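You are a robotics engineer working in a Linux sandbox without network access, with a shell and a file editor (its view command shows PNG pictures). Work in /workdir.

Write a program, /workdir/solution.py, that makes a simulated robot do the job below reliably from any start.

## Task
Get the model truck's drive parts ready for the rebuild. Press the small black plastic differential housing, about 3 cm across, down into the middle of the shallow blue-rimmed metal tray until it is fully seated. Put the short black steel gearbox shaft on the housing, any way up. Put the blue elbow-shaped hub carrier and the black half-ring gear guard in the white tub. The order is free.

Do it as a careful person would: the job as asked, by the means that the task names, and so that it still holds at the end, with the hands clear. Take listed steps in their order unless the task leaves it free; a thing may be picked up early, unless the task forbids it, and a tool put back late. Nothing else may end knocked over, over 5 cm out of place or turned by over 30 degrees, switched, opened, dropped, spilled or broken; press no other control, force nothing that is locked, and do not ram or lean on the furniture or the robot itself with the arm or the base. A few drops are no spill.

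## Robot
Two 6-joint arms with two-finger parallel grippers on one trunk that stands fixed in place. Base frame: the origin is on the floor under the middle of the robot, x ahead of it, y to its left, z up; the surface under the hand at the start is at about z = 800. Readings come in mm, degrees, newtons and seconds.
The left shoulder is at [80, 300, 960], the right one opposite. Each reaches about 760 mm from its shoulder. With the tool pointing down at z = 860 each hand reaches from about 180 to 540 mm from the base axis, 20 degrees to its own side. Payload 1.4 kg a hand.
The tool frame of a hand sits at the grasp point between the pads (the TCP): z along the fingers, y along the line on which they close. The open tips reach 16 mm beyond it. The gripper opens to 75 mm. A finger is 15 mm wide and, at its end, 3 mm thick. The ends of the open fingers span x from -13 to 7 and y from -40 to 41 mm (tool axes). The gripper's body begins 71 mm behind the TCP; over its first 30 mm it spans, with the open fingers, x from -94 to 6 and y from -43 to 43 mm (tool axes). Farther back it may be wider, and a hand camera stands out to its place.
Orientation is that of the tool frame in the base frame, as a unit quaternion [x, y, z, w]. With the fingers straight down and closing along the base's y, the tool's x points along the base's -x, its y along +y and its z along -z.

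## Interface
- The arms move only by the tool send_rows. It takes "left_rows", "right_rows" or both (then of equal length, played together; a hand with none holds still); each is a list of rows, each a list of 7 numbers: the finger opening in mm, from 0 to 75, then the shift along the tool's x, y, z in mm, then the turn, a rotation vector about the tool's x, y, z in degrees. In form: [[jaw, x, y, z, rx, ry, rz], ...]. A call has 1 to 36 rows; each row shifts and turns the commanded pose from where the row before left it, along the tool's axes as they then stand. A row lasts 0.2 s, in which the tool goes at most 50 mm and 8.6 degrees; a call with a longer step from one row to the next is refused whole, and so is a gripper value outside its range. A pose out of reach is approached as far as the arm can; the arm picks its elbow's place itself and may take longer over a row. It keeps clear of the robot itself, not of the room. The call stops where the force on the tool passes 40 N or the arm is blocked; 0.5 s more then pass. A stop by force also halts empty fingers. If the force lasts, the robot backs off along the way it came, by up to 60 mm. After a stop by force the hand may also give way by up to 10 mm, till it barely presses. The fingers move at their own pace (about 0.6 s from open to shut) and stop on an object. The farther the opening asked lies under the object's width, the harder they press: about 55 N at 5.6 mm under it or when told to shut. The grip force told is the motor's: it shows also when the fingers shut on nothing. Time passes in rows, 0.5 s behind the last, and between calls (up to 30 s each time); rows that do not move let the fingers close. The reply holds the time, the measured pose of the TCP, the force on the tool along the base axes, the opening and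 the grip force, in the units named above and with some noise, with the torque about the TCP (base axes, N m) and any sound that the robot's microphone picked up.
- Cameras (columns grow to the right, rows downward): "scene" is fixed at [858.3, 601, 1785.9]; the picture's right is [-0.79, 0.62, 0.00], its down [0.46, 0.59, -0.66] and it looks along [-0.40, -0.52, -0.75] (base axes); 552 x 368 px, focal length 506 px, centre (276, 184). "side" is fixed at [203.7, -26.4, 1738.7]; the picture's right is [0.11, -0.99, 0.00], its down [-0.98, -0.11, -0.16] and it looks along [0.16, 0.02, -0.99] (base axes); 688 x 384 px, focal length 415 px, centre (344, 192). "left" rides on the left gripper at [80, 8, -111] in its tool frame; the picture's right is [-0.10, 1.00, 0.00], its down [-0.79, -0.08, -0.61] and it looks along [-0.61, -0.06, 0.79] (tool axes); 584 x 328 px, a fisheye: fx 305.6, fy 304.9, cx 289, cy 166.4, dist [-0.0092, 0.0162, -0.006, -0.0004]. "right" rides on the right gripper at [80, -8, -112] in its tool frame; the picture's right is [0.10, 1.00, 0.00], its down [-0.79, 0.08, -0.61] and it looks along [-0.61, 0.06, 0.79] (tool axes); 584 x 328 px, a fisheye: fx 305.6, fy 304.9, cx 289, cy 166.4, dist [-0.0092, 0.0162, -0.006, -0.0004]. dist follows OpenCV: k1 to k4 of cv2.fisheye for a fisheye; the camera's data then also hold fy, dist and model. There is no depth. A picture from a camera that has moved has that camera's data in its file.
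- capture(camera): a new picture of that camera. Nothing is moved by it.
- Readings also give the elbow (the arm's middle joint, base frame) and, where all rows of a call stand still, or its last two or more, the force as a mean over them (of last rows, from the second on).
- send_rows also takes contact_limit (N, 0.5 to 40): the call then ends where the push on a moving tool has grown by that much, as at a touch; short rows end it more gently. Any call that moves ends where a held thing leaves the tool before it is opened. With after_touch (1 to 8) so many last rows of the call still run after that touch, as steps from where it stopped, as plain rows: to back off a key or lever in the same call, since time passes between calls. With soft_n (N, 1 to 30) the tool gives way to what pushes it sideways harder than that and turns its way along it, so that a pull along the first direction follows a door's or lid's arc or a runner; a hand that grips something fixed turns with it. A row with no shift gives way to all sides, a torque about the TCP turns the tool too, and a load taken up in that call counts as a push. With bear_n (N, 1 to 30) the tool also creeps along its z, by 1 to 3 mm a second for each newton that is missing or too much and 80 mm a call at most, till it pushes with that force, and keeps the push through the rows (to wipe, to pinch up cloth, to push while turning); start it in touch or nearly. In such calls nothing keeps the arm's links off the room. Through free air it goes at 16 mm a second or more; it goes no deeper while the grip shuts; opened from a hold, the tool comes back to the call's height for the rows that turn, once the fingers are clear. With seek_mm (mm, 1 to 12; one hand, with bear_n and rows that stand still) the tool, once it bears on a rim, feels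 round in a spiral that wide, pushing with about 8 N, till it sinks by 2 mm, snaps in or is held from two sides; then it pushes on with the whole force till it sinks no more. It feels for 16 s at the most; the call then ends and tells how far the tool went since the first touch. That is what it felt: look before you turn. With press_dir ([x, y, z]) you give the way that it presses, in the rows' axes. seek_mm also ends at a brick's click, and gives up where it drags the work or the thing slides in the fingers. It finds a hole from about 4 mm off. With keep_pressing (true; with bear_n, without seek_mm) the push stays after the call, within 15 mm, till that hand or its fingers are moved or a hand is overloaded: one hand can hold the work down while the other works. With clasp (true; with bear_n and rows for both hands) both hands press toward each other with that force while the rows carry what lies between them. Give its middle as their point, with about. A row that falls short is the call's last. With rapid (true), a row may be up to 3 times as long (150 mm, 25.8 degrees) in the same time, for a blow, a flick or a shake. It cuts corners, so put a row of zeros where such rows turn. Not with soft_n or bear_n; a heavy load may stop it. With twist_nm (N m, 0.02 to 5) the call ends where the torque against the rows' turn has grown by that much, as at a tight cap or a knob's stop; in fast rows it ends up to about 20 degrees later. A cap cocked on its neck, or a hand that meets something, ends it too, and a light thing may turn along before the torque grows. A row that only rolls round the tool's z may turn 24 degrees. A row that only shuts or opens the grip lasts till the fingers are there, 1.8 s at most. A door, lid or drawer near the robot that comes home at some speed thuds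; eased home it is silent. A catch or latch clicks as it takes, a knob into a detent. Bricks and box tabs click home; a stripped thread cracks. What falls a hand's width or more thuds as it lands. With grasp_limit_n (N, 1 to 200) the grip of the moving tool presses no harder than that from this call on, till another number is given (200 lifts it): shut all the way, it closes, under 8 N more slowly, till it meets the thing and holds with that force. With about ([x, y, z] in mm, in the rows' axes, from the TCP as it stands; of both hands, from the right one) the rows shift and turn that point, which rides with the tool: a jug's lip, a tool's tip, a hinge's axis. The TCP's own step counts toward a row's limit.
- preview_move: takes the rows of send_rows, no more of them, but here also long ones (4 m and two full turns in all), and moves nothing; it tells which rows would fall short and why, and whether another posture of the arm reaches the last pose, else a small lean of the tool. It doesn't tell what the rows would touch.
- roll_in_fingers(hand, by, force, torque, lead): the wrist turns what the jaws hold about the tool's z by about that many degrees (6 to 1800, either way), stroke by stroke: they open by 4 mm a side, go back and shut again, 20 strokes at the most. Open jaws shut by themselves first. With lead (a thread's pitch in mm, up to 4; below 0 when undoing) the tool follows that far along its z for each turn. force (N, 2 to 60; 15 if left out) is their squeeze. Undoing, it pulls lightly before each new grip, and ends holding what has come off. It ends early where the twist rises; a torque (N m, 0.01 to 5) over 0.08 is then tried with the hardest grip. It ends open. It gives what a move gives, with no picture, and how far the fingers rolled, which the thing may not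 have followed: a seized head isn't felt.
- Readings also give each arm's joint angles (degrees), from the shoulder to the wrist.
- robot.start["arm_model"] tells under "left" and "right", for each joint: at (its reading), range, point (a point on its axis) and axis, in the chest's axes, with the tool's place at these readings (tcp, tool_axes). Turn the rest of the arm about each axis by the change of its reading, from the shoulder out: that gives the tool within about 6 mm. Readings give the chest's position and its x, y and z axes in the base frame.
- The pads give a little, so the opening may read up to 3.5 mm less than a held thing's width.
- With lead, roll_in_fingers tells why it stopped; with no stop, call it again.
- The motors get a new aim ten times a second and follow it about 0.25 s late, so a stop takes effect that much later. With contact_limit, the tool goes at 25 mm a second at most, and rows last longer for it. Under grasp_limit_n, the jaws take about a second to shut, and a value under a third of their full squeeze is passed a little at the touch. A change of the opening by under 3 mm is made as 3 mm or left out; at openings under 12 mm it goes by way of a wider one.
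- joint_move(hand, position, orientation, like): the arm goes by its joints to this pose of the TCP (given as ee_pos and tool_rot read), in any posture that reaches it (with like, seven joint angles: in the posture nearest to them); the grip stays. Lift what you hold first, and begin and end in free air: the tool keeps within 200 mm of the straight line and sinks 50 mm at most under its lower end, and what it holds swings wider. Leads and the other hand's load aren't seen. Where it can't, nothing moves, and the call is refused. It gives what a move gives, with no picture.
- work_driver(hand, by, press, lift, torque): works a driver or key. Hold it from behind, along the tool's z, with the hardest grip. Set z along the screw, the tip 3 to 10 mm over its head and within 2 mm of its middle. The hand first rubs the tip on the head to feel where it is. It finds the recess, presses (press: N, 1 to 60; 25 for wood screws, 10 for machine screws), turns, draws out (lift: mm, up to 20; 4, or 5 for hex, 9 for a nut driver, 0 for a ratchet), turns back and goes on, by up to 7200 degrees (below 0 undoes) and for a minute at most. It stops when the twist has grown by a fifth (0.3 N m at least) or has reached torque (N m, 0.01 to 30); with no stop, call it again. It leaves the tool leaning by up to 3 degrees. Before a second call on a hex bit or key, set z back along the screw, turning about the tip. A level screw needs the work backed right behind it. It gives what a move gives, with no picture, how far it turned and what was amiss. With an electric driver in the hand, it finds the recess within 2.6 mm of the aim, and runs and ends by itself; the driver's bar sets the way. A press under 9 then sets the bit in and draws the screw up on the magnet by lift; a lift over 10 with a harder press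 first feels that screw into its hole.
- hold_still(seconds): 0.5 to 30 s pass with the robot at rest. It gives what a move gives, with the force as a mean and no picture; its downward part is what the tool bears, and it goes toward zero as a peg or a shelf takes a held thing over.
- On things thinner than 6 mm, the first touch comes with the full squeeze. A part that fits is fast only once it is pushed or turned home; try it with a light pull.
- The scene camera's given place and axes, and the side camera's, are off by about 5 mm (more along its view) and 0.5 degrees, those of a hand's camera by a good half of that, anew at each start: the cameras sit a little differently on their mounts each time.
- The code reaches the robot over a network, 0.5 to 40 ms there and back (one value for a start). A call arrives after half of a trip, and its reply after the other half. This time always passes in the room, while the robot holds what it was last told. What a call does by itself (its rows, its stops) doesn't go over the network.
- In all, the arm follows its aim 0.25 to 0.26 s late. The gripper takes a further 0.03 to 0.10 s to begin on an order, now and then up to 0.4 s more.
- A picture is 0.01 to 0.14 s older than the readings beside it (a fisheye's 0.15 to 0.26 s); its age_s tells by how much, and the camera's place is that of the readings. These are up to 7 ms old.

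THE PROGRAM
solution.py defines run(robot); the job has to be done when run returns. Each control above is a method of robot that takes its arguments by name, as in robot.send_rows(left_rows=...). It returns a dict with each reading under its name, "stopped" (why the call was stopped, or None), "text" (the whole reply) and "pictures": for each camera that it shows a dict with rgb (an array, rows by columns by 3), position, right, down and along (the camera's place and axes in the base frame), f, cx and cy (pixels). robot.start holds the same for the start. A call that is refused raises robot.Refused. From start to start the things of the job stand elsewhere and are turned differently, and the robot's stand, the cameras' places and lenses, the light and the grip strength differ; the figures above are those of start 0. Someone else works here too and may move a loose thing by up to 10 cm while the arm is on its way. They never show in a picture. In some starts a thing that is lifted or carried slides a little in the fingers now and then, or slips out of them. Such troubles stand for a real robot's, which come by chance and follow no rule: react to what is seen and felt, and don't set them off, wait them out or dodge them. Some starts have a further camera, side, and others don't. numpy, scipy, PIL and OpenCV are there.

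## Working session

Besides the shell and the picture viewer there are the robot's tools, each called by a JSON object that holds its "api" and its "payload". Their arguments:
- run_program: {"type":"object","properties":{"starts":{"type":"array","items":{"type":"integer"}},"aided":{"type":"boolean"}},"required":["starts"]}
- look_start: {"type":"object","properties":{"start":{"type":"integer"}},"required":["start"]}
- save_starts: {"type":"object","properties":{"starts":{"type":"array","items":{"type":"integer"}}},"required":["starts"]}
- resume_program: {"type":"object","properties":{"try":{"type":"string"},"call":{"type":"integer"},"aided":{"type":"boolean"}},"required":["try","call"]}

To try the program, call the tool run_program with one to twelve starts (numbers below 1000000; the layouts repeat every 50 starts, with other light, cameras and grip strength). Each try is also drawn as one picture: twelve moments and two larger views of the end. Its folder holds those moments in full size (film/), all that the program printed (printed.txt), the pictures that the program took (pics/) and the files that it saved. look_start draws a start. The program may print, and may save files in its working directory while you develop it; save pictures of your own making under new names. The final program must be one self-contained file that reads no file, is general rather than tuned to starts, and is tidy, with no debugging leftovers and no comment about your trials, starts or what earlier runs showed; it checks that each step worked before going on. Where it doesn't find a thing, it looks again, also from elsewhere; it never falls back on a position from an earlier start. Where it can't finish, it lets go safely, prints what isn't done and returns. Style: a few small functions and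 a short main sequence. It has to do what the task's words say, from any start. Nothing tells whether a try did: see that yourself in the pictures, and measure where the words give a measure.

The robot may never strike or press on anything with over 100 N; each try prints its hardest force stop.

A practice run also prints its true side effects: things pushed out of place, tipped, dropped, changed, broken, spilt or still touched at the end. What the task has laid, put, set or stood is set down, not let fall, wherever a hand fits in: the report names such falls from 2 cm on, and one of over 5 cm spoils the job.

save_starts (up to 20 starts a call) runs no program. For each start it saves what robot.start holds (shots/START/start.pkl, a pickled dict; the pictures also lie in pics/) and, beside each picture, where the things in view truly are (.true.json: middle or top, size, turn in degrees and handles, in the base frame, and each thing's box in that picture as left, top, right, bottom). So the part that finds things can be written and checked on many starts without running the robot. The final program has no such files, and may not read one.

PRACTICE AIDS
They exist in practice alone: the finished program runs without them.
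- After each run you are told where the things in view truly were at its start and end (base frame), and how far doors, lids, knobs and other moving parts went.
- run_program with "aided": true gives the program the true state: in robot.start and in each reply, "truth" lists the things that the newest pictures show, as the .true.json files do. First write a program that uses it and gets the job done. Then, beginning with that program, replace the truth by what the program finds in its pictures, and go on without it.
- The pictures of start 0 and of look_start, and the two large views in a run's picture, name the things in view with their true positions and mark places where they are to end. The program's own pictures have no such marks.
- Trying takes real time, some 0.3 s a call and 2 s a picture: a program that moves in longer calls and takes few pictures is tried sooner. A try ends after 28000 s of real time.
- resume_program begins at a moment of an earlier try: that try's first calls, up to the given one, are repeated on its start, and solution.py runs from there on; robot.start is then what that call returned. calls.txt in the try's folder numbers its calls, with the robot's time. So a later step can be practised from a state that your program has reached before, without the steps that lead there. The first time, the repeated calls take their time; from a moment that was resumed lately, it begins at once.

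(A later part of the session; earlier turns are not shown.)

```bash
cd /workdir; ls; cp -r src v/src_036; wc -l src/*.py
```

```text
dev
lib_dev.py
pics
runs
shots
solution.py
src
start0
v
  126 src/a_base.py
  228 src/b_arm.py
  309 src/c_see.py
  129 src/d_plan.py
  307 src/e_job.py
 1099 total
```

```bash
cd /workdir; cat src/a_base.py src/b_arm.py
```

```text
"""Seats the differential housing in the tray, lays the shaft on it and puts the hub carrier and gear guard in the tub.

Each arm first calibrates itself from the pictures of its hand camera. Things are found by fitting their outlines.
Lengths are in mm and angles in degrees. A thing's pose is (x, y, z of its foot, yaw); a hand's is (position, axes).
"""
from collections import Counter, namedtuple

import cv2
import numpy as np
from scipy.optimize import least_squares
from scipy.spatial import cKDTree
from scipy.spatial.transform import Rotation

TABLE = 800.0
X, Y, Z = range(3)
UP = np.array([0.0, 0.0, 1.0])


class Setback(Exception):
    """A step did not go as planned and has to be planned anew."""


# ---------------------------------------------------------------- shapes

def turn(axis, degrees):
    a, i, j = np.radians(degrees), (axis + 1) % 3, (axis + 2) % 3
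    R = np.zeros(np.shape(a) + (3, 3))
    R[..., axis, axis] = 1
    R[..., i, i] = R[..., j, j] = np.cos(a)
    R[..., j, i], R[..., i, j] = np.sin(a), -np.sin(a)
    return R


def apply(R, v):
    return (R @ np.asarray(v, float)[..., None])[..., 0]


def wrap(degrees):
    return (degrees + 180) % 360 - 180


def ramp(value, zero, one):
    return np.clip((value - zero) / (one - zero), 0, 1)


def grid(*axes):
    return np.stack(np.meshgrid(*axes, indexing='ij'), -1).reshape(-1, len(axes)).astype(float)


def arc(radius, x=0.0, y=0.0, angles=range(0, 360, 45)):
    return np.c_[x + radius * np.cos(np.radians(angles)), y + radius * np.sin(np.radians(angles))]


def prism(outline, low, high, taper=1.0):
    """Corners of an upright convex piece; taper scales its foot."""
    xy = np.reshape(outline, (-1, 2)).astype(float)
    return np.r_[np.c_[xy * taper, np.full(len(xy), low)], np.c_[xy, np.full(len(xy), high)]]


def rod(start, end, radius, y, z):
    return prism(arc(radius, y, z), start, end)[:, [2, 0, 1]]


def wall(line, high, thick, taper=1.0):
    return [prism(np.r_[arc(thick / 2, *a), arc(thick / 2, *b)][::2], 0, high, taper) for a, b in zip(line, line[1:])]


def placed(pieces, pose):
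    R = turn(Z, pose[3])
    return [piece @ R.T + pose[:3] for piece in pieces]


def compose(pose, local):
    """The poses that are given relative to another pose."""
    local = np.asarray(local, float)
    return np.concatenate([pose[..., :3] + apply(turn(Z, pose[..., 3]), local[..., :3]), pose[..., 3:] + local[..., 3:]], -1)


def relative(pose, origin):
    return np.concatenate([apply(turn(Z, -origin[..., 3]), pose[..., :3] - origin[..., :3]),
                           wrap(pose[..., 3:4] - origin[..., 3:4])], -1)


TRAY_RIM = np.reshape([-29.6, -28.3, 29.1, -15.4, 35.5, -8.5, 37.2, 16.6, 31, 22.3, -30.4, 23, -36.3, 16.9, -36.1, -23.6], (-1, 2))
TUB_RIM = arc(57, angles=range(0, 360, 15))
TRAY_FLOOR, TUB_FLOOR, TUB_FLOOR_RADIUS = 2.0, 4.0, 47.0
OUTLINES = {
    'tub': [prism(TUB_RIM, 66, 67)],
    'tray': [prism(TRAY_RIM, 0, 11.8, 0.91)],
    'carrier': [prism([-19.8, 8.9, 3.9, 9.2, 5.8, 17.1, -17.8, 17], 0, 18.9), rod(-3.5, 18.4, 7.4, -8.3, 8.3),
                prism([-15, 10.7, -15.5, -3.3, -6, -10.8, 7.4, -6.6, 1.5, 10.3], 0, 17.4), prism(arc(2.5, -6.8, -14.1), 10.4, 17.9)],
    'guard': wall(arc(19.6, 4.5, -5.7, np.linspace(-12, 209, 8)), 17, 2.6) + [
        prism([-24.3, -20.9, -20.3, 10.2, -11.4, 19.2, 1.4, 20.5, 4.3, -0.5], 0, 2.5),
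        prism([3.3, 19.9, 16.3, 11.6, 21.7, -8.2, -0.3, 1.1], 0, 8.4)],
    'housing': [np.array([(-11.9, -3.4, 0), (13, -4.4, 0), (7.7, 7.8, 0), (-9.7, 1.9, 0), (10.6, 9.1, 3.5), (0, -5.6, 3.9),
                          (-10.1, -5.1, 13.4), (15.9, -6.5, 12.4), (12.4, 5.3, 12.8), (-11.2, 4.6, 10.9)]),
                prism([-14.9, -3, -7.2, -3.2, 0.2, 7.2, -14, 5.3], 0, 6.2),
                prism(arc(1.7, -10.1, -8.5), 6.9, 11.4), prism(arc(1.7, 3.1, 6.5), 0, 12.1)],
    'shaft': [rod(-13.2, -3.6, 4.7, 0, 5), rod(-15.3, 16.1, 1.3, 0, 4.4), rod(9.6, 12.1, 2.5, 0, 8.2)],
}
SOLIDS = dict(OUTLINES, tub=wall(np.r_[TUB_RIM, TUB_RIM[:1]], 67, 3, 0.86),
              tray=wall(np.r_[TRAY_RIM, TRAY_RIM[:1]] * 0.96, 13, 3, 0.91))
SCREENS = dict(OUTLINES, tub=[prism(TUB_RIM, 0, 67, 0.86)], tray=[])
TRAY_MOUTH = [prism(TRAY_RIM * [0.9, 0.86] - [0, 0.3], 11.5, 12)]
RADIUS = {name: max(np.hypot(*piece[:, :2].T).max() for piece in pieces) for name, pieces in OUTLINES.items()}

# A finger's sections along the tool's z: how far back it reaches along x, and how thick it is.
FINGER = np.array([(-68, -82, 34), (-50, -72, 25), (-32, -41, 16), (-12, -24, 8), (4, -12, 4), (16, -1, 2)])
BOXES = np.array([[(-94, -45, -260), (1, 45, -61)], [(0, -16, -129), (74, 16, -113)], [(74, -24, -135), (106, 24, -102)]])
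TIP = np.array([2.5, 0.0, 13.0])


def hand_pieces(opening):
    """Both fingers and the gripper's body, in tool axes."""
    h = opening / 2
    return [np.array([(x, side * y, z) for z, back, thick in pair for x in (back, 6) for y in (h, h + thick)])
            for pair in zip(FINGER, FINGER[1:]) for side in (1, -1)] + [grid(*BOXES[0].T)]


def edge_points(pieces):
    """Points a few millimetres apart along the edges of the pieces."""
    points = [np.linspace(piece, np.roll(piece, 1, 0), 12).reshape(-1, 3) for piece in pieces]
    points = np.vstack(points)
    return points[np.unique((points / 5).round(), axis=0, return_index=True)[1]]


# ---------------------------------------------------------------- arms

SIDE = {'left': 1, 'right': -1}
LINKS, WRIST_TO_TCP = np.array([264.0, 252.3, 73.8]), np.array([44.0, 0.0, 166.5])
LOW, HIGH = np.array([-100, -20, 14, -68, -78, -112]), np.array([100, 150, 152, 98, 78, 112])
FRICTION = np.array([0.3, 0.6, 0.35, 0.3, 0.25, 0.25])
STIFFNESS = np.array([80, 80, 80, 10, 10, 10]) * 1000.0
HAND_WEIGHT_AT = np.array([-40.0, 0.0, -117.0])
FLEX, PLAY = np.array([0, 12, 3, 23, 0, 0]) * 1e-4, np.array([0, 0, 0, 0.12, 0.24, 0.14])
BACKLASH = np.array([0.14, 0, 0, 0, 0, 0])
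BODY_FRONT, BODY_TOP, SHOULDER_RADIUS, SHUT = 186.0, 855.0, 85.0, 1.0


def shoulder(hand):
    return np.array([60.0, 300.0 * SIDE[hand], 960.0])


def forward(hand, q):
    """The tool's pose at these angles of the joints: swing, lift, bend, pitch, wave, roll."""
    swing, lift, bend, pitch, wave, roll = np.moveaxis(q, -1, 0)
    slopes = np.radians(np.stack([lift, lift - bend, lift - bend - pitch], -1))
    wrist = np.stack([20 + np.cos(slopes) @ LINKS, 0 * swing, np.sin(slopes) @ LINKS], -1)
    R = turn(Z, swing) @ turn(Y, bend + pitch - lift) @ turn(Z, wave) @ turn(Y, 90) @ turn(Z, roll)
    return shoulder(hand) + apply(turn(Z, swing), wrist) + R @ WRIST_TO_TCP, R


def inverse(hand, p, R, least_bend=0):
    """The joint angles for a pose; out of reach, the arm points at it with its least bend."""
    w = p - R @ WRIST_TO_TCP - shoulder(hand)
    swing = np.arctan2(w[..., 1], w[..., 0])
    L = turn(Z, -np.degrees(swing)) @ R
    dip, (a, b, c) = np.arctan2(L[..., 2, 2], L[..., 0, 2]), LINKS
    r, z = np.hypot(w[..., 0], w[..., 1]) - 20 - c * np.cos(dip), w[..., 2] - c * np.sin(dip)
    bend = np.arccos(np.clip((r * r + z * z - a * a - b * b) / (2 * a * b), -1, np.cos(np.radians(least_bend))))
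    lift = np.arctan2(z, r) + np.arctan2(b * np.sin(bend), a + b * np.cos(bend))
    unrolled = L[..., 0, :] * np.sin(dip)[..., None] - L[..., 2, :] * np.cos(dip)[..., None]
    roll = np.arctan2(-unrolled[..., 1], unrolled[..., 0])
    return np.degrees(np.stack([swing, lift, bend, lift - bend - dip, np.arcsin(L[..., 1, 2]), roll], -1))


def levers(hand, q, point):
    """How far a point of the tool rises for a radian of each joint."""
    p, R = forward(hand, q[..., None, :] + np.eye(7, 6, -1) * 0.01)
    height = (p + R @ point)[..., 2]
    return (height[..., 1:] - height[..., :1]) / np.radians(0.01)


def sag(hand, q):
    """What the hand's weight adds to the joints' readings by flex and play."""
    lever = levers(hand, q, HAND_WEIGHT_AT)
    return -lever * FLEX - np.tanh(lever / 8) * PLAY


def pointing(stance):
    """The tool's pose for a stance: the fingertips' x, y and z, the heading, and the fingers' tilt towards it."""
    R = turn(Z, stance[..., 3]) @ turn(Y, 180 - stance[..., 4])
    return stance[..., :3] - R @ TIP, R


class Arm:
    """One arm: its calibrated kinematics, and moves that allow for the friction of its soft joints."""

    def __init__(self, robot, hand):
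        self.robot, self.hand, self.jaw, self.load, self.q = robot, hand, 75.0, None, np.zeros(6)
        self.read(robot.start)
        self.reset_aim()
        (p, R), picture = forward(hand, self.motors), robot.start['pictures'][hand]
        self.home, self.warmth = self.motors, wood_warmth(picture)
        self.mount = R.T @ (picture['position'] - p), R.T @ np.transpose([picture[key] for key in ('right', 'down', 'along')])
        self.correct(np.zeros(15))

    def correct(self, errors):
        """Takes on the errors of the joints' zeros, of the hand's place at home, and of the camera's turn and place."""
        self.errors, self.offset = errors, errors[:6]
        self.shift = errors[6:9] + forward(self.hand, self.home)[0] - self.bent(self.home)[0]
        self.lens = self.mount[0] + errors[12:]
        self.lens_axes = Rotation.from_rotvec(errors[9:12], degrees=True).as_matrix() @ self.mount[1]

    def read(self, reply):
        self.motors = inverse(self.hand, np.array(reply[self.hand + '_ee_pos']),
                              Rotation.from_quat(reply[self.hand + '_tool_rot']).as_matrix())
        self.q = np.clip(self.q, self.motors - BACKLASH, self.motors + BACKLASH)
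        self.opening = reply[self.hand + '_opening']

    def reset_aim(self):
        self.aim, self.bias, self.shaken = self.motors, np.zeros(6), False

    def recover(self):
        """After a stop, lifts a low hand into free air, where its aim can be known again."""
        if self.shaken:
            self.go(self.raised(self.stance(), np.clip(TABLE + 90 - self.stance()[2], 0, 50)), step=10, still=3)
            self.reset_aim()

    def bent(self, q):
        return forward(self.hand, q + self.offset + sag(self.hand, q + self.offset))

    def pose(self):
        p, R = self.bent(self.q)
        return p + self.shift, R

    def camera(self, q):
        p, R = self.bent(q)
        return p + self.shift + R @ self.lens, R @ self.lens_axes

    def stance(self):
        p, R = self.pose()
        heading = np.degrees(np.arctan2(-R[0, 1], R[1, 1]))
        forwards, _, up = turn(Z, -heading) @ R[:, 2]
        return np.r_[p + R @ TIP, heading, np.degrees(np.arctan2(forwards, -up))]

    def joints(self, stance):
        p, R = pointing(stance)
        q = inverse(self.hand, p - self.shift, R, LOW[2] - 2)
        return q - sag(self.hand, q) - self.offset

    def margin(self, stance, opening=75):
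        """About how many degrees are left to a joint's limit, or till a finger or the camera meets the robot's body."""
        p, R = pointing(stance)
        q = inverse(self.hand, p - self.shift, R) - self.offset
        p, R = forward(self.hand, q)
        half = opening / 2 + 2
        corners = [(x, side * y, z) for x, y, z in ((4, half, 14), (-41, half, -32), (105, 20, -100)) for side in (1, -1)]
        x, y, z = np.moveaxis(p[..., None] + R @ np.transpose(corners), -2, 0)
        room = np.minimum(np.maximum(x - BODY_FRONT, z - BODY_TOP), np.hypot(x - 60, np.abs(y) - 300) - SHOULDER_RADIUS)
        return np.minimum(np.minimum(q - LOW, HIGH - q).min(-1), room.min(-1) / 2)

    def raised(self, stance, height):
        """A stance above another; a stretched arm draws it in towards the shoulder, so as to stretch no further."""
        q = inverse(self.hand, *pointing(stance - [*self.shift, 0, 0]))
        lift, bend, inward = q[..., 1:2], q[..., 2:3], shoulder(self.hand)[:2] - stance[..., :2]
        pull = ramp(bend, 65, 35) * height * (np.sin(np.radians(lift - bend / 2)) + height / 1000)
        above = stance + [0.0, 0, height, 0, 0]
        above[..., :2] += pull * inward / np.linalg.norm(inward, axis=-1, keepdims=True)
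        return above

    def route(self, corners):
        """Stances along straight lines from here through the corners, turning the way that the wrist allows."""
        corners = np.vstack([self.stance(), corners])
        x, y = (corners[:, :2] - shoulder(self.hand)[:2]).T
        bearing = np.degrees(np.arctan2(y, x))
        corners[:, 3] = bearing + wrap(corners[:, 3] - bearing)
        return np.vstack([np.linspace(a, b, int(np.abs((b - a) / [24, 24, 24, 4.5, 4.5]).max()) + 2)[1:]
                          for a, b in zip(corners, corners[1:])])

    def steps(self, path, step):
        """Joint angles along a path, in steps that a row allows."""
        steps = []
        for start, end in zip(path, path[1:]):
            p, R = forward(self.hand, np.linspace(start, end, 5))
            angle = np.degrees(Rotation.from_matrix(R[:-1].transpose(0, 2, 1) @ R[1:]).magnitude().max())
            count = np.ceil(4 * max(np.linalg.norm(np.diff(p, axis=0), axis=1).max() / step, angle / 7, 0.01))
            steps += list(np.linspace(start, end, int(count) + 1)[1:])
        return steps

    def send(self, aims, still=0, **options):
        p, R = forward(self.hand, np.array([self.aim, *self.steps([self.aim, *aims], 45)]))
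        back = R[:-1].transpose(0, 2, 1)
        rows = np.c_[np.full(len(back), self.jaw), apply(back, np.diff(p, axis=0)),
                     Rotation.from_matrix(back @ R[1:]).as_rotvec(degrees=True)].tolist()
        rows += [[self.jaw, 0, 0, 0, 0, 0, 0]] * still
        for i in range(0, len(rows), 36):
            reply = self.robot.send_rows(**{self.hand + '_rows': rows[i:i + 36]}, **options)
            stop = reply['stopped'] or 'out of reach' in reply['text'] and 'out of reach'
            if stop:
                break
        self.read(reply)
        self.aim = aims[-1]
        if stop:
            self.reset_aim()
            self.shaken = True
        if self.load and self.opening < SHUT:
            self.load, stop = None, f'the {self.load.name} has slipped out'
        if stop:
            raise Setback(f'{self.hand} arm: {stop}')

    def go(self, corners, step=40, still=0):
        """Passes through stances, aiming ahead of each joint by its friction and by the bias that it has shown."""
        targets = np.clip(self.joints(self.route(corners)), LOW - 3, HIGH + 3)
        last, way, aims = self.q, np.zeros(6), [self.aim]
        for q in self.steps([self.q, *targets], step):
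            going = np.abs(q - last) > 0.06
            self.q = np.where(going & (np.sign(q - last) != way), last, self.q)
            way, last = np.where(going, np.sign(q - last), way), np.where(going, q, last)
            aims.append(np.where(going, q + way * FRICTION + self.bias, aims[-1]))
        self.send(aims[1:], still)
        self.bias = np.clip(self.bias + 0.5 * (last - self.q) * np.abs(way), -2, 2)

    def land(self, stance, aside, above):
        """Comes down slowly on a stance, and tries again if the fingertips end too far aside or above."""
        for tries_left in (4, 3, 2, 1, 0):
            self.go(stance, step=1, still=1)
            x, y, z = (self.stance() - stance)[:3]
            TRACE('land', x, y, z)
            if np.hypot(x, y) > aside and tries_left:
                self.go(self.raised(stance, 9), step=1.5)
            elif z < above:
                break

    def lean(self, force):
        """Pushes straight down with the fingertips, as near to the force as the joints' springs allow. Gives the aims on the way."""
        give = -np.degrees(levers(self.hand, self.q + self.offset, TIP) * force / STIFFNESS)
        aims = self.aim + np.linspace(0, 1, 4 + int(force / 2))[:, None] * give
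        p = forward(self.hand, aims)[0]
        allowed = ((np.linalg.norm(p - p[0], axis=1) < 75) & (np.abs(aims - self.aim).max(1) < 14)
                   & (aims > LOW - 3).all(1) & (aims < HIGH + 3).all(1))
        aims = aims[:max(np.cumprod(allowed).sum(), 1)]
        self.send(aims, still=3)
        return aims

    def steady(self):
        """A nearly straight arm jumps up or down at each new order, so it rests its fingertips lightly on what is under them."""
        if self.q[2] < 50:
            self.lean(1.3 * ramp(self.q[2], 55, 25))

    def press(self, force):
        self.go(self.stance() - [0, 0, 4, 0, 0], step=1)
        aims = self.lean(force)
        TRACE('pressed', self, force * (len(aims) - 1) / (3 + int(force / 2)))
        self.send(aims[::-1])

    def grip(self, jaw, **options):
        self.jaw = float(jaw)
        self.send([self.aim], still=2, **options)

    def look(self):
        return View(self, self.robot.capture(camera=self.hand)['pictures'][self.hand])
```

```bash
cd /workdir; cat src/c_see.py src/d_plan.py
```

```text
# ---------------------------------------------------------------- pictures

def blur(image, sigma):
    return cv2.GaussianBlur(image, (0, 0), sigma)


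def wood_warmth(picture):
    """The ratio of red to blue that a camera gives the table, which fills most of its first picture."""
    red, _, blue = blur(picture['rgb'].astype(np.float32) + 1, 1.5).reshape(-1, 3).T
    warmth = (red / blue)[red > np.percentile(red, 40)]
    counts, edges = np.histogram(np.log(warmth), 24, (0.15, 1.1))
    return np.median(warmth[np.abs(np.log(warmth) - edges[counts.argmax()] - 0.02) < 0.1])


class View:
    """A hand camera's picture, with the camera's place and maps of what is not bare wood."""

    def __init__(self, arm, picture):
        self.picture, self.hand, self.q = picture, arm.hand, arm.q
        (self.at, self.axes), (p, R) = arm.camera(self.q), arm.pose()
        self.free = 1 - self.paint([piece @ R.T + p for piece in hand_pieces(arm.opening)], 3)
        self.held = {arm.load.name: compose(arm.stance()[:4], arm.load.pose)} if arm.load else {}
        self.maps = self.colour_maps(arm.warmth)

    def lens_curve(self, angle):
        return np.polyval([*self.picture['dist'][::-1], 1], np.minimum(angle ** 2, 1.5))

    def pixels(self, points):
        c, v = self.picture, (points - self.at) @ self.axes
        r = np.hypot(v[..., 0], v[..., 1]) + 1e-9
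        angle = np.arctan2(r, v[..., 2])
        uv = v[..., :2] * (angle * self.lens_curve(angle) / r)[..., None]
        return (uv * [c['f'], c['fy']] + [c['cx'], c['cy']]).astype(np.float32)

    def rays(self, pixels):
        """Directions in the camera's own axes."""
        c = self.picture
        uv = (pixels - [c['cx'], c['cy']]) / [c['f'], c['fy']]
        r = np.hypot(*uv.T) + 1e-9
        angle = r / self.lens_curve(r / self.lens_curve(r))
        return np.c_[uv * (np.sin(angle) / r)[:, None], np.cos(angle)]

    def paint(self, pieces, border=0):
        mask = np.zeros(self.picture['rgb'].shape[:2], np.float32)
        for piece in pieces:
            if ((piece - self.at) @ self.axes[:, 2]).max() > 0:
                outline = self.pixels((piece[:, None] + piece).reshape(-1, 3) / 2)
                cv2.fillConvexPoly(mask, cv2.convexHull(outline.round().astype(np.int32)), 1)
        return cv2.dilate(mask, np.ones((2 * border + 1,) * 2))

    def colour_maps(self, usual):
        rgb = self.picture['rgb'].astype(np.float32) + 1
        red, blue, soft = rgb[..., 0], rgb[..., 2], blur(rgb, 1.5)
        warmth, grey = soft[..., 0] / soft[..., 2], usual / 1.45
        wood = np.median(soft[(np.abs(warmth / usual - 1) < 0.1) & (soft[..., 0] > 60)], axis=0)
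        bare = (np.abs(warmth * wood[2] / wood[0] - 1) < 0.18) & (soft[..., 0] > 0.45 * wood[0])
        bare = cv2.erode(bare.astype(np.float32), np.ones((5, 5)))[..., None]
        ground = (blur(rgb * bare, 6) + 0.01 * wood) / (blur(bare, 6)[..., None] + 0.01)
        tint = 3 * red - 2 * blue * ground[..., 0] / ground[..., 2]
        unlike_wood = ramp(tint / blur(red, 0.8), 0.7, 0.15)
        blueness = ramp((blue * grey - 1.3 * red) / wood[0], 0.05, 0.25)
        return {'cover': np.maximum(ramp(red / ground[..., 0], 0.78, 0.3), unlike_wood), 'blue': blueness, 'light': rgb.max(2),
                'white': unlike_wood * (1 - blueness) * ramp(blue / wood[2], 0.6, 1.0),
                'black': unlike_wood * (1 - blueness) * ramp(red / ground[..., 0], 0.65, 0.45)}

    def evidence(self, name, things):
        """Where the picture could show this thing, how far the other things let each pixel count, and where it has the thing's colour."""
        others = {other: pose for other, pose in {**things, **self.held}.items() if other != name}
        seen = self.maps['white' if name == 'tub' else 'cover'].copy()
        free = self.free * (1 - self.paint([piece for other in others for piece in placed(SCREENS[other], others[other])], 2))
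        if name == 'tub':
            free *= 1 - self.maps['black']
        if 'tray' in others:
            inside = self.paint(placed(TRAY_MOUTH, others['tray'])) > 0
            if (inside * free).sum() > 50:
                light = self.maps['light'] / np.median(self.maps['light'][inside * free > 0])
                unlike_floor = np.maximum(ramp(light, 0.7, 0.45), ramp(light, 1.3, 1.6)) * (1 - self.maps['blue']) * inside
                seen[inside] = cv2.morphologyEx(unlike_floor, cv2.MORPH_CLOSE, np.ones((5, 5)))[inside]
            free *= np.maximum(inside, 1 - self.paint(placed(OUTLINES['tray'], others['tray']), 2))
        return np.dstack([seen, free, self.maps[COLOURS.get(name, ['cover'])[0]]])

    def glints(self, tray):
        """Where something in the tray is much brighter than its floor."""
        light = self.maps['light'] / np.median(self.maps['light'][self.paint(placed(TRAY_MOUTH, tray)) > 0])
        inside = cv2.erode(self.paint(placed(OUTLINES['tray'], tray)), np.ones((3, 3))) * (1 - self.maps['blue'])
        return blur(ramp(light, 1.2, 1.7) * inside, 2 * self.picture['f'] / np.linalg.norm(self.at - tray[:3]))

    def sample(self, image, points):
        return cv2.remap(image, self.pixels(points), None, cv2.INTER_LINEAR)


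class Patch:
    """An undistorted cut-out of a view's evidence around a point."""

    def __init__(self, view, evidence, centre, radius):
        distance = np.linalg.norm(centre - view.at)
        along = (centre - view.at) / distance
        right = np.cross(view.axes[:, 1], along)
        right /= np.linalg.norm(right)
        self.at, self.axes = view.at, np.c_[right, np.cross(along, right), along]
        self.f = min(view.picture['f'], 45 * distance / radius)
        self.half = int(radius * self.f / distance)
        v, u = np.mgrid[-self.half:self.half + 1, -self.half:self.half + 1] / self.f
        self.points = view.at + np.dstack([u, v, np.ones_like(u)]) @ self.axes.T
        self.seen, self.free, self.colour = np.moveaxis(view.sample(evidence, self.points), -1, 0)

    def draw(self, pieces):
        size = 2 * self.half + 1
        image = np.zeros((4 * size, 4 * size), np.uint8)
        for piece in pieces:
            v = (piece - self.at) @ self.axes
            uv = (v[:, :2] / np.maximum(v[:, 2:], 10) * self.f + self.half) * 4 + 1.5
            cv2.fillConvexPoly(image, cv2.convexHull((uv * 16).astype(np.int32)), 255, shift=4)
        return blur(cv2.resize(image, (size, size), interpolation=cv2.INTER_AREA).astype(np.float32) / 255, 0.9)

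    def compare(self, name, pose):
        """How badly the thing's outline and colour match at this pose, and how much of the outline is in sight."""
        drawn = self.draw(placed(OUTLINES[name], pose))
        near = cv2.dilate(drawn, np.ones((self.half // 4 | 1,) * 2))
        error = (drawn - self.seen) ** 2 * self.free
        areas = [((part * self.free).sum() + 1, part) for part in (drawn, near - drawn)]
        outline = sum((error * part).sum() / area for area, part in areas)
        colour = (drawn * self.free * self.colour).sum() / areas[0][0]
        in_sight = min(area / (part.sum() + 3) for area, part in areas)
        return outline + 0.3 * (ramp(colour, COLOURS[name][1], 0) + ramp(in_sight, 0.45, 0.25)), in_sight


def patches(shown, name, pose, count, least=0.45):
    """Cut-outs from the nearest views that have the thing in sight; shown pairs views with their evidence."""
    centre, chosen = np.vstack(placed(OUTLINES[name], pose)).mean(0), []
    for view, evidence in sorted(shown, key=lambda pair: np.linalg.norm(pair[0].at - centre)):
        patch = Patch(view, evidence, centre, RADIUS[name] * 1.2 + 8)
        if patch.compare(name, pose)[1] > least:
            chosen.append(patch)
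        if len(chosen) == count:
            break
    return chosen


def mismatch(cutouts, name, pose):
    return np.mean([patch.compare(name, pose)[0] for patch in cutouts]) + 0.1 / len(cutouts) if cutouts else 1.0


def fit(cutouts, name, start, spread=(10, 10, 0.01, 30)):
    """The pose at which the thing's outline matches the cut-outs best; spread tells how freely it may leave the start."""
    def misfit(change):
        pieces = placed(OUTLINES[name], start + change)
        return np.concatenate([((p.draw(pieces) - p.seen) * p.free).ravel() for p in cutouts] + [change / spread])
    change = np.zeros(4)
    for _ in range(12):
        J = np.array([(misfit(change + d) - misfit(change - d)) / (2 * d.sum()) for d in np.diag([0.4, 0.4, 0.4, 1.5])])
        step = np.linalg.solve(J @ J.T, -J @ misfit(change))
        change += 1.3 * step
        if np.abs(step).max() < 0.1:
            break
    return start + change


def best_turn(cutouts, name, spot):
    """The thing's best mismatch and pose on a spot, whichever way it is turned."""
    middle, score = np.r_[BLOB_MIDDLE.get(name, (0, 0)), 0, 0], lambda pose: mismatch(cutouts, name, pose)
    for tries in (1, 3):
        turned = compose(spot + grid([0], [0], [0], range(0, 360, 360 if name == 'tub' else 20)), -middle)
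        pose = min((fit(cutouts, name, guess) for guess in sorted(turned, key=score)[:tries]), key=score)
        spot = compose(pose, middle)
    return score(pose), pose


def mosaic(shown, points):
    """The evidence of all views at these points, nearer views counting more."""
    total, weights = np.zeros((3, *points.shape[:-1]), np.float32), 1e-3
    for view, evidence in shown:
        values = np.moveaxis(view.sample(evidence, points), -1, 0)
        weight = values[1] * (300 / np.linalg.norm(points - view.at, axis=-1)) ** 4
        total, weights = total + weight * values, weights + weight
    return total / weights


def search(views, name, things):
    """Looks for a thing all over the work area. Gives its pose, or None."""
    shown = [(view, view.evidence(name, things)) for view in views]
    height = np.vstack(OUTLINES[name])[:, 2].mean()
    points = grid(np.arange(140, 790, 3), np.arange(-360, 360, 3), [TABLE + height]).reshape(-1, 240, 3)
    (seen, _, colour), size = mosaic(shown, points), RADIUS[name] / 9
    blobs = (blur(seen, size) - 1.3 * blur(seen, 2.5 * size)) * np.sqrt(blur(colour, 2.5 * size))
    peaks = (blobs == cv2.dilate(blobs, np.ones((9, 9)))) & (blobs > 0.003) & (np.abs(points[..., 1]) < 340)
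    score, pose = MATCH[name], None
    for spot in [np.array([x, y, TABLE, 0]) for x, y, _ in points[peaks][np.argsort(-blobs[peaks])[:8]]]:
        if score > 0.15:
            score, pose = min((score, pose), best_turn(patches(shown, name, spot, 4), name, spot), key=lambda pair: pair[0])
    TRACE('search', name, score, pose)
    return pose if pose is None else fit(patches(shown, name, pose, 6), name, pose)


def refit(views, name, start, things):
    """The pose near the start that the views give a thing, and how badly the last of them matches; None if it is out of sight.

    One hand's views also give the height at which that hand will find the thing.
    """
    cutouts = [patches([(view, view.evidence(name, things))], name, start, 1, 0.25) for view in views]
    one_hand = len({view.hand for view in views}) == 1
    pose = fit(sum(cutouts, []), name, start, (5, 5, 0.4 if one_hand and name != 'tub' else 0.01, 15))
    TRACE('refit', name, start, pose, mismatch(cutouts[-1], name, pose), len(views))
    return pose, mismatch(cutouts[-1], name, pose) if cutouts[-1] else None


BLOB_MIDDLE = {'shaft': (-7, 0), 'guard': (-4, 6), 'carrier': (-4, 0)}
COLOURS = {'tub': ('white', 0.5), 'tray': ('blue', 0.1), 'carrier': ('blue', 0.3), 'guard': ('black', 0.22),
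           'housing': ('black', 0.15), 'shaft': ('black', 0.06)}
MATCH = {'tub': 0.3, 'tray': 0.25, 'carrier': 0.3, 'guard': 0.35, 'housing': 0.3, 'shaft': 0.3}


# ---------------------------------------------------------------- calibration

# Likely errors of an arm: its joints' zeros, its place, its camera's turn and place; and those of a single reading.
PRIOR = np.repeat([0.3, 4, 2, 0.3, 2.5], 3)
JITTER = np.array([0.07, 0.03, 0.03, 0.05, 0.1, 0.05])
OPEN_TIPS = np.array([[4.6, 39.4, 13.3], [4.6, -39.4, 13.3]])


def feature_pairs(views):
    """Features seen in two views: the numbers of both views, and the rays from both."""
    sift, features, pairs = cv2.SIFT_create(contrastThreshold=0.02), [], []
    for view in views:
        grey = (255 * (cv2.cvtColor(view.picture['rgb'], cv2.COLOR_RGB2GRAY) / 255) ** 0.7).astype(np.uint8)
        keys, marks = sift.detectAndCompute(grey, cv2.erode(view.free.astype(np.uint8), np.ones((15, 15))))
        features.append((view.rays(np.array([key.pt for key in keys]) - 0.25), np.sqrt(marks / marks.sum(1, keepdims=True))))
    for a, (rays_a, marks_a) in enumerate(features):
        for b, (rays_b, marks_b) in enumerate(features[:a]):
            likeness = marks_a @ marks_b.T
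            best, (second, first) = likeness.argmax(1), np.partition(likeness, -2, 1)[:, -2:].T
            good = (1 - first < 0.56 * (1 - second)) & (likeness.argmax(0)[best] == np.arange(len(best)))
            pairs.append(np.c_[np.tile([a, b], (good.sum(), 1)), rays_a[good], rays_b[best[good]]])
    return np.vstack(pairs)


def fingertip_rays(arm, views):
    """The directions in which an arm's camera sees its open fingertips: they stay covered in all its pictures."""
    covered = np.percentile([view.maps['cover'] for view in views], 20, axis=0) > 0.5
    pixels = np.argwhere(cv2.morphologyEx(covered.astype(np.uint8), cv2.MORPH_OPEN, np.ones((3, 3))))[:, ::-1]
    view = views[0]
    tips = [np.average(pixels, 0, (np.hypot(*(pixels - near).T) < 25) * np.exp((near[1] - pixels[:, 1]) / 3))
            for near in view.pixels(view.at + (OPEN_TIPS - arm.lens) @ arm.lens_axes @ view.axes.T)]
    return view.rays(np.array(tips))


def crossing(pairs, at, axes):
    """The angle by which the two rays of each pair miss each other, and the point where they come closest."""
    a, b = pairs[:, :2].astype(int).T
    u, v, base = apply(axes[a], pairs[:, 2:5]), apply(axes[b], pairs[:, 5:]), at[b] - at[a]
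    m, n, normal = np.cross(base, u), np.cross(base, v), np.cross(u, v)
    miss = np.degrees((m * v).sum(1) / np.sqrt((m * m + n * n).sum(1)))
    return miss, at[a] + u * ((n * normal).sum(1) / ((normal * normal).sum(1) + 1e-9))[:, None]


def sightings(views, things):
    """The things as single views show them: the numbers of the view and of the thing, and the ray to its foot."""
    rows = []
    for k, (name, pose) in enumerate(things.items()):
        for i, view in enumerate(views):
            cutouts = patches([(view, view.evidence(name, things))], name, pose, 1, 0.75)
            ray = (fit(cutouts, name, pose, (10, 10, 0.01, 0.01))[:3] - view.at) @ view.axes
            if np.linalg.norm(ray) < 450 and mismatch(cutouts, name, [*view.at + view.axes @ ray, pose[3]]) < 0.35:
                rows.append([i, k, *ray / np.linalg.norm(ray)])
    return np.reshape(rows, (-1, 5))


def scatter(sights, at, axes):
    """How far each ray to a thing's foot passes from the point on the table where all rays to that foot meet."""
    i, k = sights[:, :2].astype(int).T
    ways = apply(axes[i], sights[:, 2:])
    lengths = (TABLE - at[i, 2]) / ways[:, 2]
    weights = (k[:, None] == k) * (ways[:, 2] / lengths) ** 2
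    feet = weights @ (at[i] + ways * lengths[:, None]) / weights.sum(1, keepdims=True)
    return np.cross(ways, feet - at[i]).ravel()


def calibrate(arms, views, pairs, things):
    """Finds the arms' errors that make the views agree with each other; roughly at first, finely once things are known."""
    readings, sights, shared = np.array([view.q for view in views]), sightings(views, things), len(arms) * len(PRIOR)
    owned = [np.array([view.hand == arm.hand for view in views]) for arm in arms]
    tips = np.vstack([fingertip_rays(arm, [view for view in views if view.hand == arm.hand]) for arm in arms])

    def cameras(unknowns):
        q = readings + np.resize(unknowns[shared:], readings.shape) * JITTER
        at, axes = np.zeros((len(views), 3)), np.zeros((len(views), 3, 3))
        for arm, own, errors in zip(arms, owned, unknowns[:shared].reshape(len(arms), -1)):
            arm.correct(errors * PRIOR)
            at[own], axes[own] = arm.camera(q[own])
        return at, axes

    def cost(unknowns, scale):
        at, axes = cameras(unknowns)
        ways = np.vstack([(OPEN_TIPS - arm.lens) @ arm.lens_axes for arm in arms])
        at_tips = np.cross(tips, ways / np.linalg.norm(ways, axis=1, keepdims=True)).ravel()
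        miss = np.r_[crossing(pairs, at, axes)[0] / scale, scatter(sights, at, axes) / (4 * scale), np.tile(at_tips / 0.002, 8)]
        return np.r_[np.sign(miss) * np.sqrt(2 * np.log1p(miss ** 2 / 2)), unknowns]

    unknowns = np.concatenate([arm.errors / PRIOR for arm in arms])
    for scale in (0.25,) if things else (2, 0.7, 0.25):
        unknowns = least_squares(cost, unknowns, args=(scale,), method='lm', ftol=1e-4).x
    pairs = pairs[np.abs(crossing(pairs, *cameras(unknowns))[0]) < 0.5]
    unknowns = least_squares(cost, np.r_[unknowns, np.zeros(readings.size)], args=(0.08,), method='lm', ftol=1e-3).x
    at, axes = cameras(unknowns)
    for i, view in enumerate(views):
        view.at, view.axes = at[i], axes[i]
    miss, points = crossing(pairs, at, axes)
    TRACE('calibrate', unknowns[:shared].reshape(2, -1) * PRIOR, len(sights))
    return points[np.abs(miss) < 0.15]


# ---------------------------------------------------------------- planning

def grasps(*rows):
    """Rows of the fingertips' x, y, z and heading in the thing's frame and its width there, each also turned round."""
    return np.array([(x, y, z, heading + flip, width) for x, y, z, heading, width in rows for flip in (0, 180)], float)


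GRASPS = {'carrier': grasps((-3, 1, 8, 0, 31), (-7, 13, 8, 90, 24)),
          'guard': grasps(*[(*arc(19.6, 4.5, -5.7, [angle])[0], 13, angle + 90, 4) for angle in range(20, 200, 40)]),
          'housing': grasps((0, 1.5, 4.5, 0, 14.3)),
          'shaft': grasps((-8, 0, 5, 0, 8.8))}
BASES = {'carrier': 'tub', 'guard': 'tub', 'housing': 'tray', 'shaft': 'housing'}
SHAFT_SEAT = np.array([4, -0.5, 12.5, 180])
TILTS = np.array([0, 10, 20, 27, 34, 40, 45])
PLAY_TO_TAKE, PLAY_TO_LEAVE, HOVER = 16, 8, 70
Load = namedtuple('Load', 'name pose tilt width')


def clearance(stances, opening, points):
    """How far the hand stays from the points at each stance."""
    gaps = []
    for chunk in np.array_split(stances, len(stances) // 200 + 1):
        p, R = pointing(chunk)
        v = np.moveaxis((points - p[:, None]) @ R, -1, 0)
        back, thick = (np.interp(v[Z], FINGER[:, 0], column) for column in FINGER.T[1:])
        beyond = [[np.maximum(0.7 * (back - v[X]), v[X] - 6), 0.9 * (np.abs(v[Y]) - opening / 2 - thick), np.abs(v[Z] + 26) - 42]]
        beyond += [[np.maximum(low[i] - v[i], v[i] - high[i]) for i in range(3)] for low, high in BOXES]
        beyond = np.array(beyond, np.float32)
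        gap = np.linalg.norm(np.maximum(beyond, 0), axis=1) + np.minimum(beyond.max(1), 0)
        gaps.append(gap.min((0, 2), initial=50))
    return np.concatenate(gaps)


def distance(points, others):
    """The level distance from each point to the nearest of the others."""
    return cKDTree(others[:, :2]).query(points[..., :2])[0]


def stances_for(poses, grasp, tilts):
    tips = compose(np.reshape(poses, (-1, 4)), grasp[:4])
    return np.c_[np.repeat(tips, np.size(tilts), 0), np.tile(tilts, len(tips))]


def effort(scene, arm, name, poses, holds, tilts, play):
    """What it costs the arm to hold the thing at each pose, by each grasp, at each tilt; infinite where it can't."""
    points, costs = scene.obstacles(name), []
    points = points[distance(points, poses) < 60 + 2 * (points[:, 2] - TABLE)]
    for grasp in holds:
        stances = stances_for(poses, grasp, tilts)
        margin = np.minimum(arm.margin(stances, grasp[4] + play), arm.margin(arm.raised(stances, HOVER)) + 3)
        gap = np.full(len(stances), -np.inf)
        gap[margin > 0] = clearance(stances[margin > 0], grasp[4] + play, points)
        cost = 6 * np.exp(-np.maximum(margin, 0) / 7) + 12 * np.exp(-np.maximum(gap, -5) / 4) + (stances[:, 4] / 35) ** 2
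        costs.append(np.where(gap > -5, cost, np.inf).reshape(len(poses), -1))
    return np.stack(costs, 1)


def tub_places(scene, name):
    """Poses in the tub, best on its floor and beside what is already there, and a cost for each."""
    outline = edge_points(OUTLINES[name]) * [1, 1, 0]
    poses = grid(range(-30, 31, 6), range(-30, 31, 6), [TUB_FLOOR], range(0, 360, 20))
    feet = poses[:, None, :3] + outline @ turn(Z, poses[:, 3]).transpose(0, 2, 1)
    inside = np.hypot(feet[..., 0], feet[..., 1]).max(1) < TUB_FLOOR_RADIUS - 2
    poses, feet = poses[inside], feet[inside]
    costs = 2 * ramp(np.hypot(*feet.mean(1)[:, :2].T), 25, 0)
    for other, pose in scene.stowed.items():
        on_top = distance(feet, edge_points(placed(OUTLINES[other], pose))).min(1) < 2
        poses[on_top, 2] += 6
        costs = 3.0 * on_top
    drops = ((2, 0), (8, 1), (15, 3), (28, 15), (40, 30))
    return np.vstack([poses + [0, 0, drop, 0] for drop, _ in drops]), np.concatenate([costs + cost for _, cost in drops])


def end_places(scene, name):
    """Poses in which the thing may end, relative to its base, and a cost for each."""
    if name == 'housing':
        return grid([0], [0], [TRAY_FLOOR], range(0, 360, 10)), 0
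    return (SHAFT_SEAT[None], 0) if name == 'shaft' else tub_places(scene, name)


def free_places(scene, name):
    """Poses on bare table, well away from other things, from which the thing can be taken anew."""
    spots = grid(range(280, 480, 20), range(-160, 161, 20), [TABLE], [0])
    room = distance(spots, scene.obstacles(name))
    spots = spots[np.argsort(np.hypot(spots[:, 0] - 380, spots[:, 1]) / 8 - np.minimum(room, 70))[:4]]
    return (spots[:, None] + grid([0], [0], [0], range(0, 360, 15))).reshape(-1, 4)


def plan(scene, name, aside_only=False):
    """The arm, grasp and tilt for the thing's next move, and its base and place: where it ends, or on the table on the way."""
    base, spots, options = BASES[name], free_places(scene, name), []
    ends, penalty = end_places(scene, name)

    def reach(arm, holds, tilts):
        aside = effort(scene, arm, name, spots, holds, tilts, PLAY_TO_TAKE)
        if aside_only:
            return aside + np.inf, aside
        home = effort(scene, arm, name, compose(scene.things[base], ends), holds, tilts, PLAY_TO_LEAVE)
        return home + np.reshape(penalty, (-1, 1, 1)), aside

    tables = {arm: reach(arm, GRASPS[name], TILTS) for arm in scene.arms}
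    onward = np.min([(aside + (0 if aside_only else home.min(0))).min((1, 2)) for home, aside in tables.values()], 0)
    for arm in [arm for arm in scene.arms if arm.load] or scene.arms:
        if arm.load:
            holds, tilts, taking = np.r_[relative(np.zeros(4), arm.load.pose), arm.load.width][None], [arm.load.tilt], 0
            home, aside = reach(arm, holds, tilts)
        else:
            holds, tilts, (home, aside) = GRASPS[name], TILTS, tables[arm]
            taking = effort(scene, arm, name, scene.things[name][None], holds, tilts, PLAY_TO_TAKE)
            taking += [[4 * scene.failures[arm.hand, *grasp]] for grasp in holds]
        for target, places, costs in ((base, ends, home), (None, spots, aside + onward[:, None, None] + 3)):
            i, j, k = np.unravel_index((costs + taking).argmin(), costs.shape)
            options.append(((costs + taking).min(), arm, holds[j], tilts[k], target, places[i]))
    cost, *choice = min(options, key=lambda option: option[0])
    TRACE('plan', name, cost, *choice)
    if np.isinf(cost):
        raise Setback(f'the {name} cannot be brought to the {base}')
    return choice


def vantage(arm, spot):
    """The stance from which the arm's camera looks down on a spot most steeply."""
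    x, y = spot[:2] - shoulder(arm.hand)[:2]
    above = np.r_[spot[:2], TABLE + 105, np.degrees(np.arctan2(y, x))]
    stances = np.array([[*compose(above, [-back, 0, 0, 0]), tilt]
                        for tilt, back in ((0, 13), (10, 32), (18, 50), (25, 70), (30, 90), (30, 120), (30, 150), (30, 200))])
    return stances[np.argmax(np.minimum(arm.margin(stances), 10))]
```

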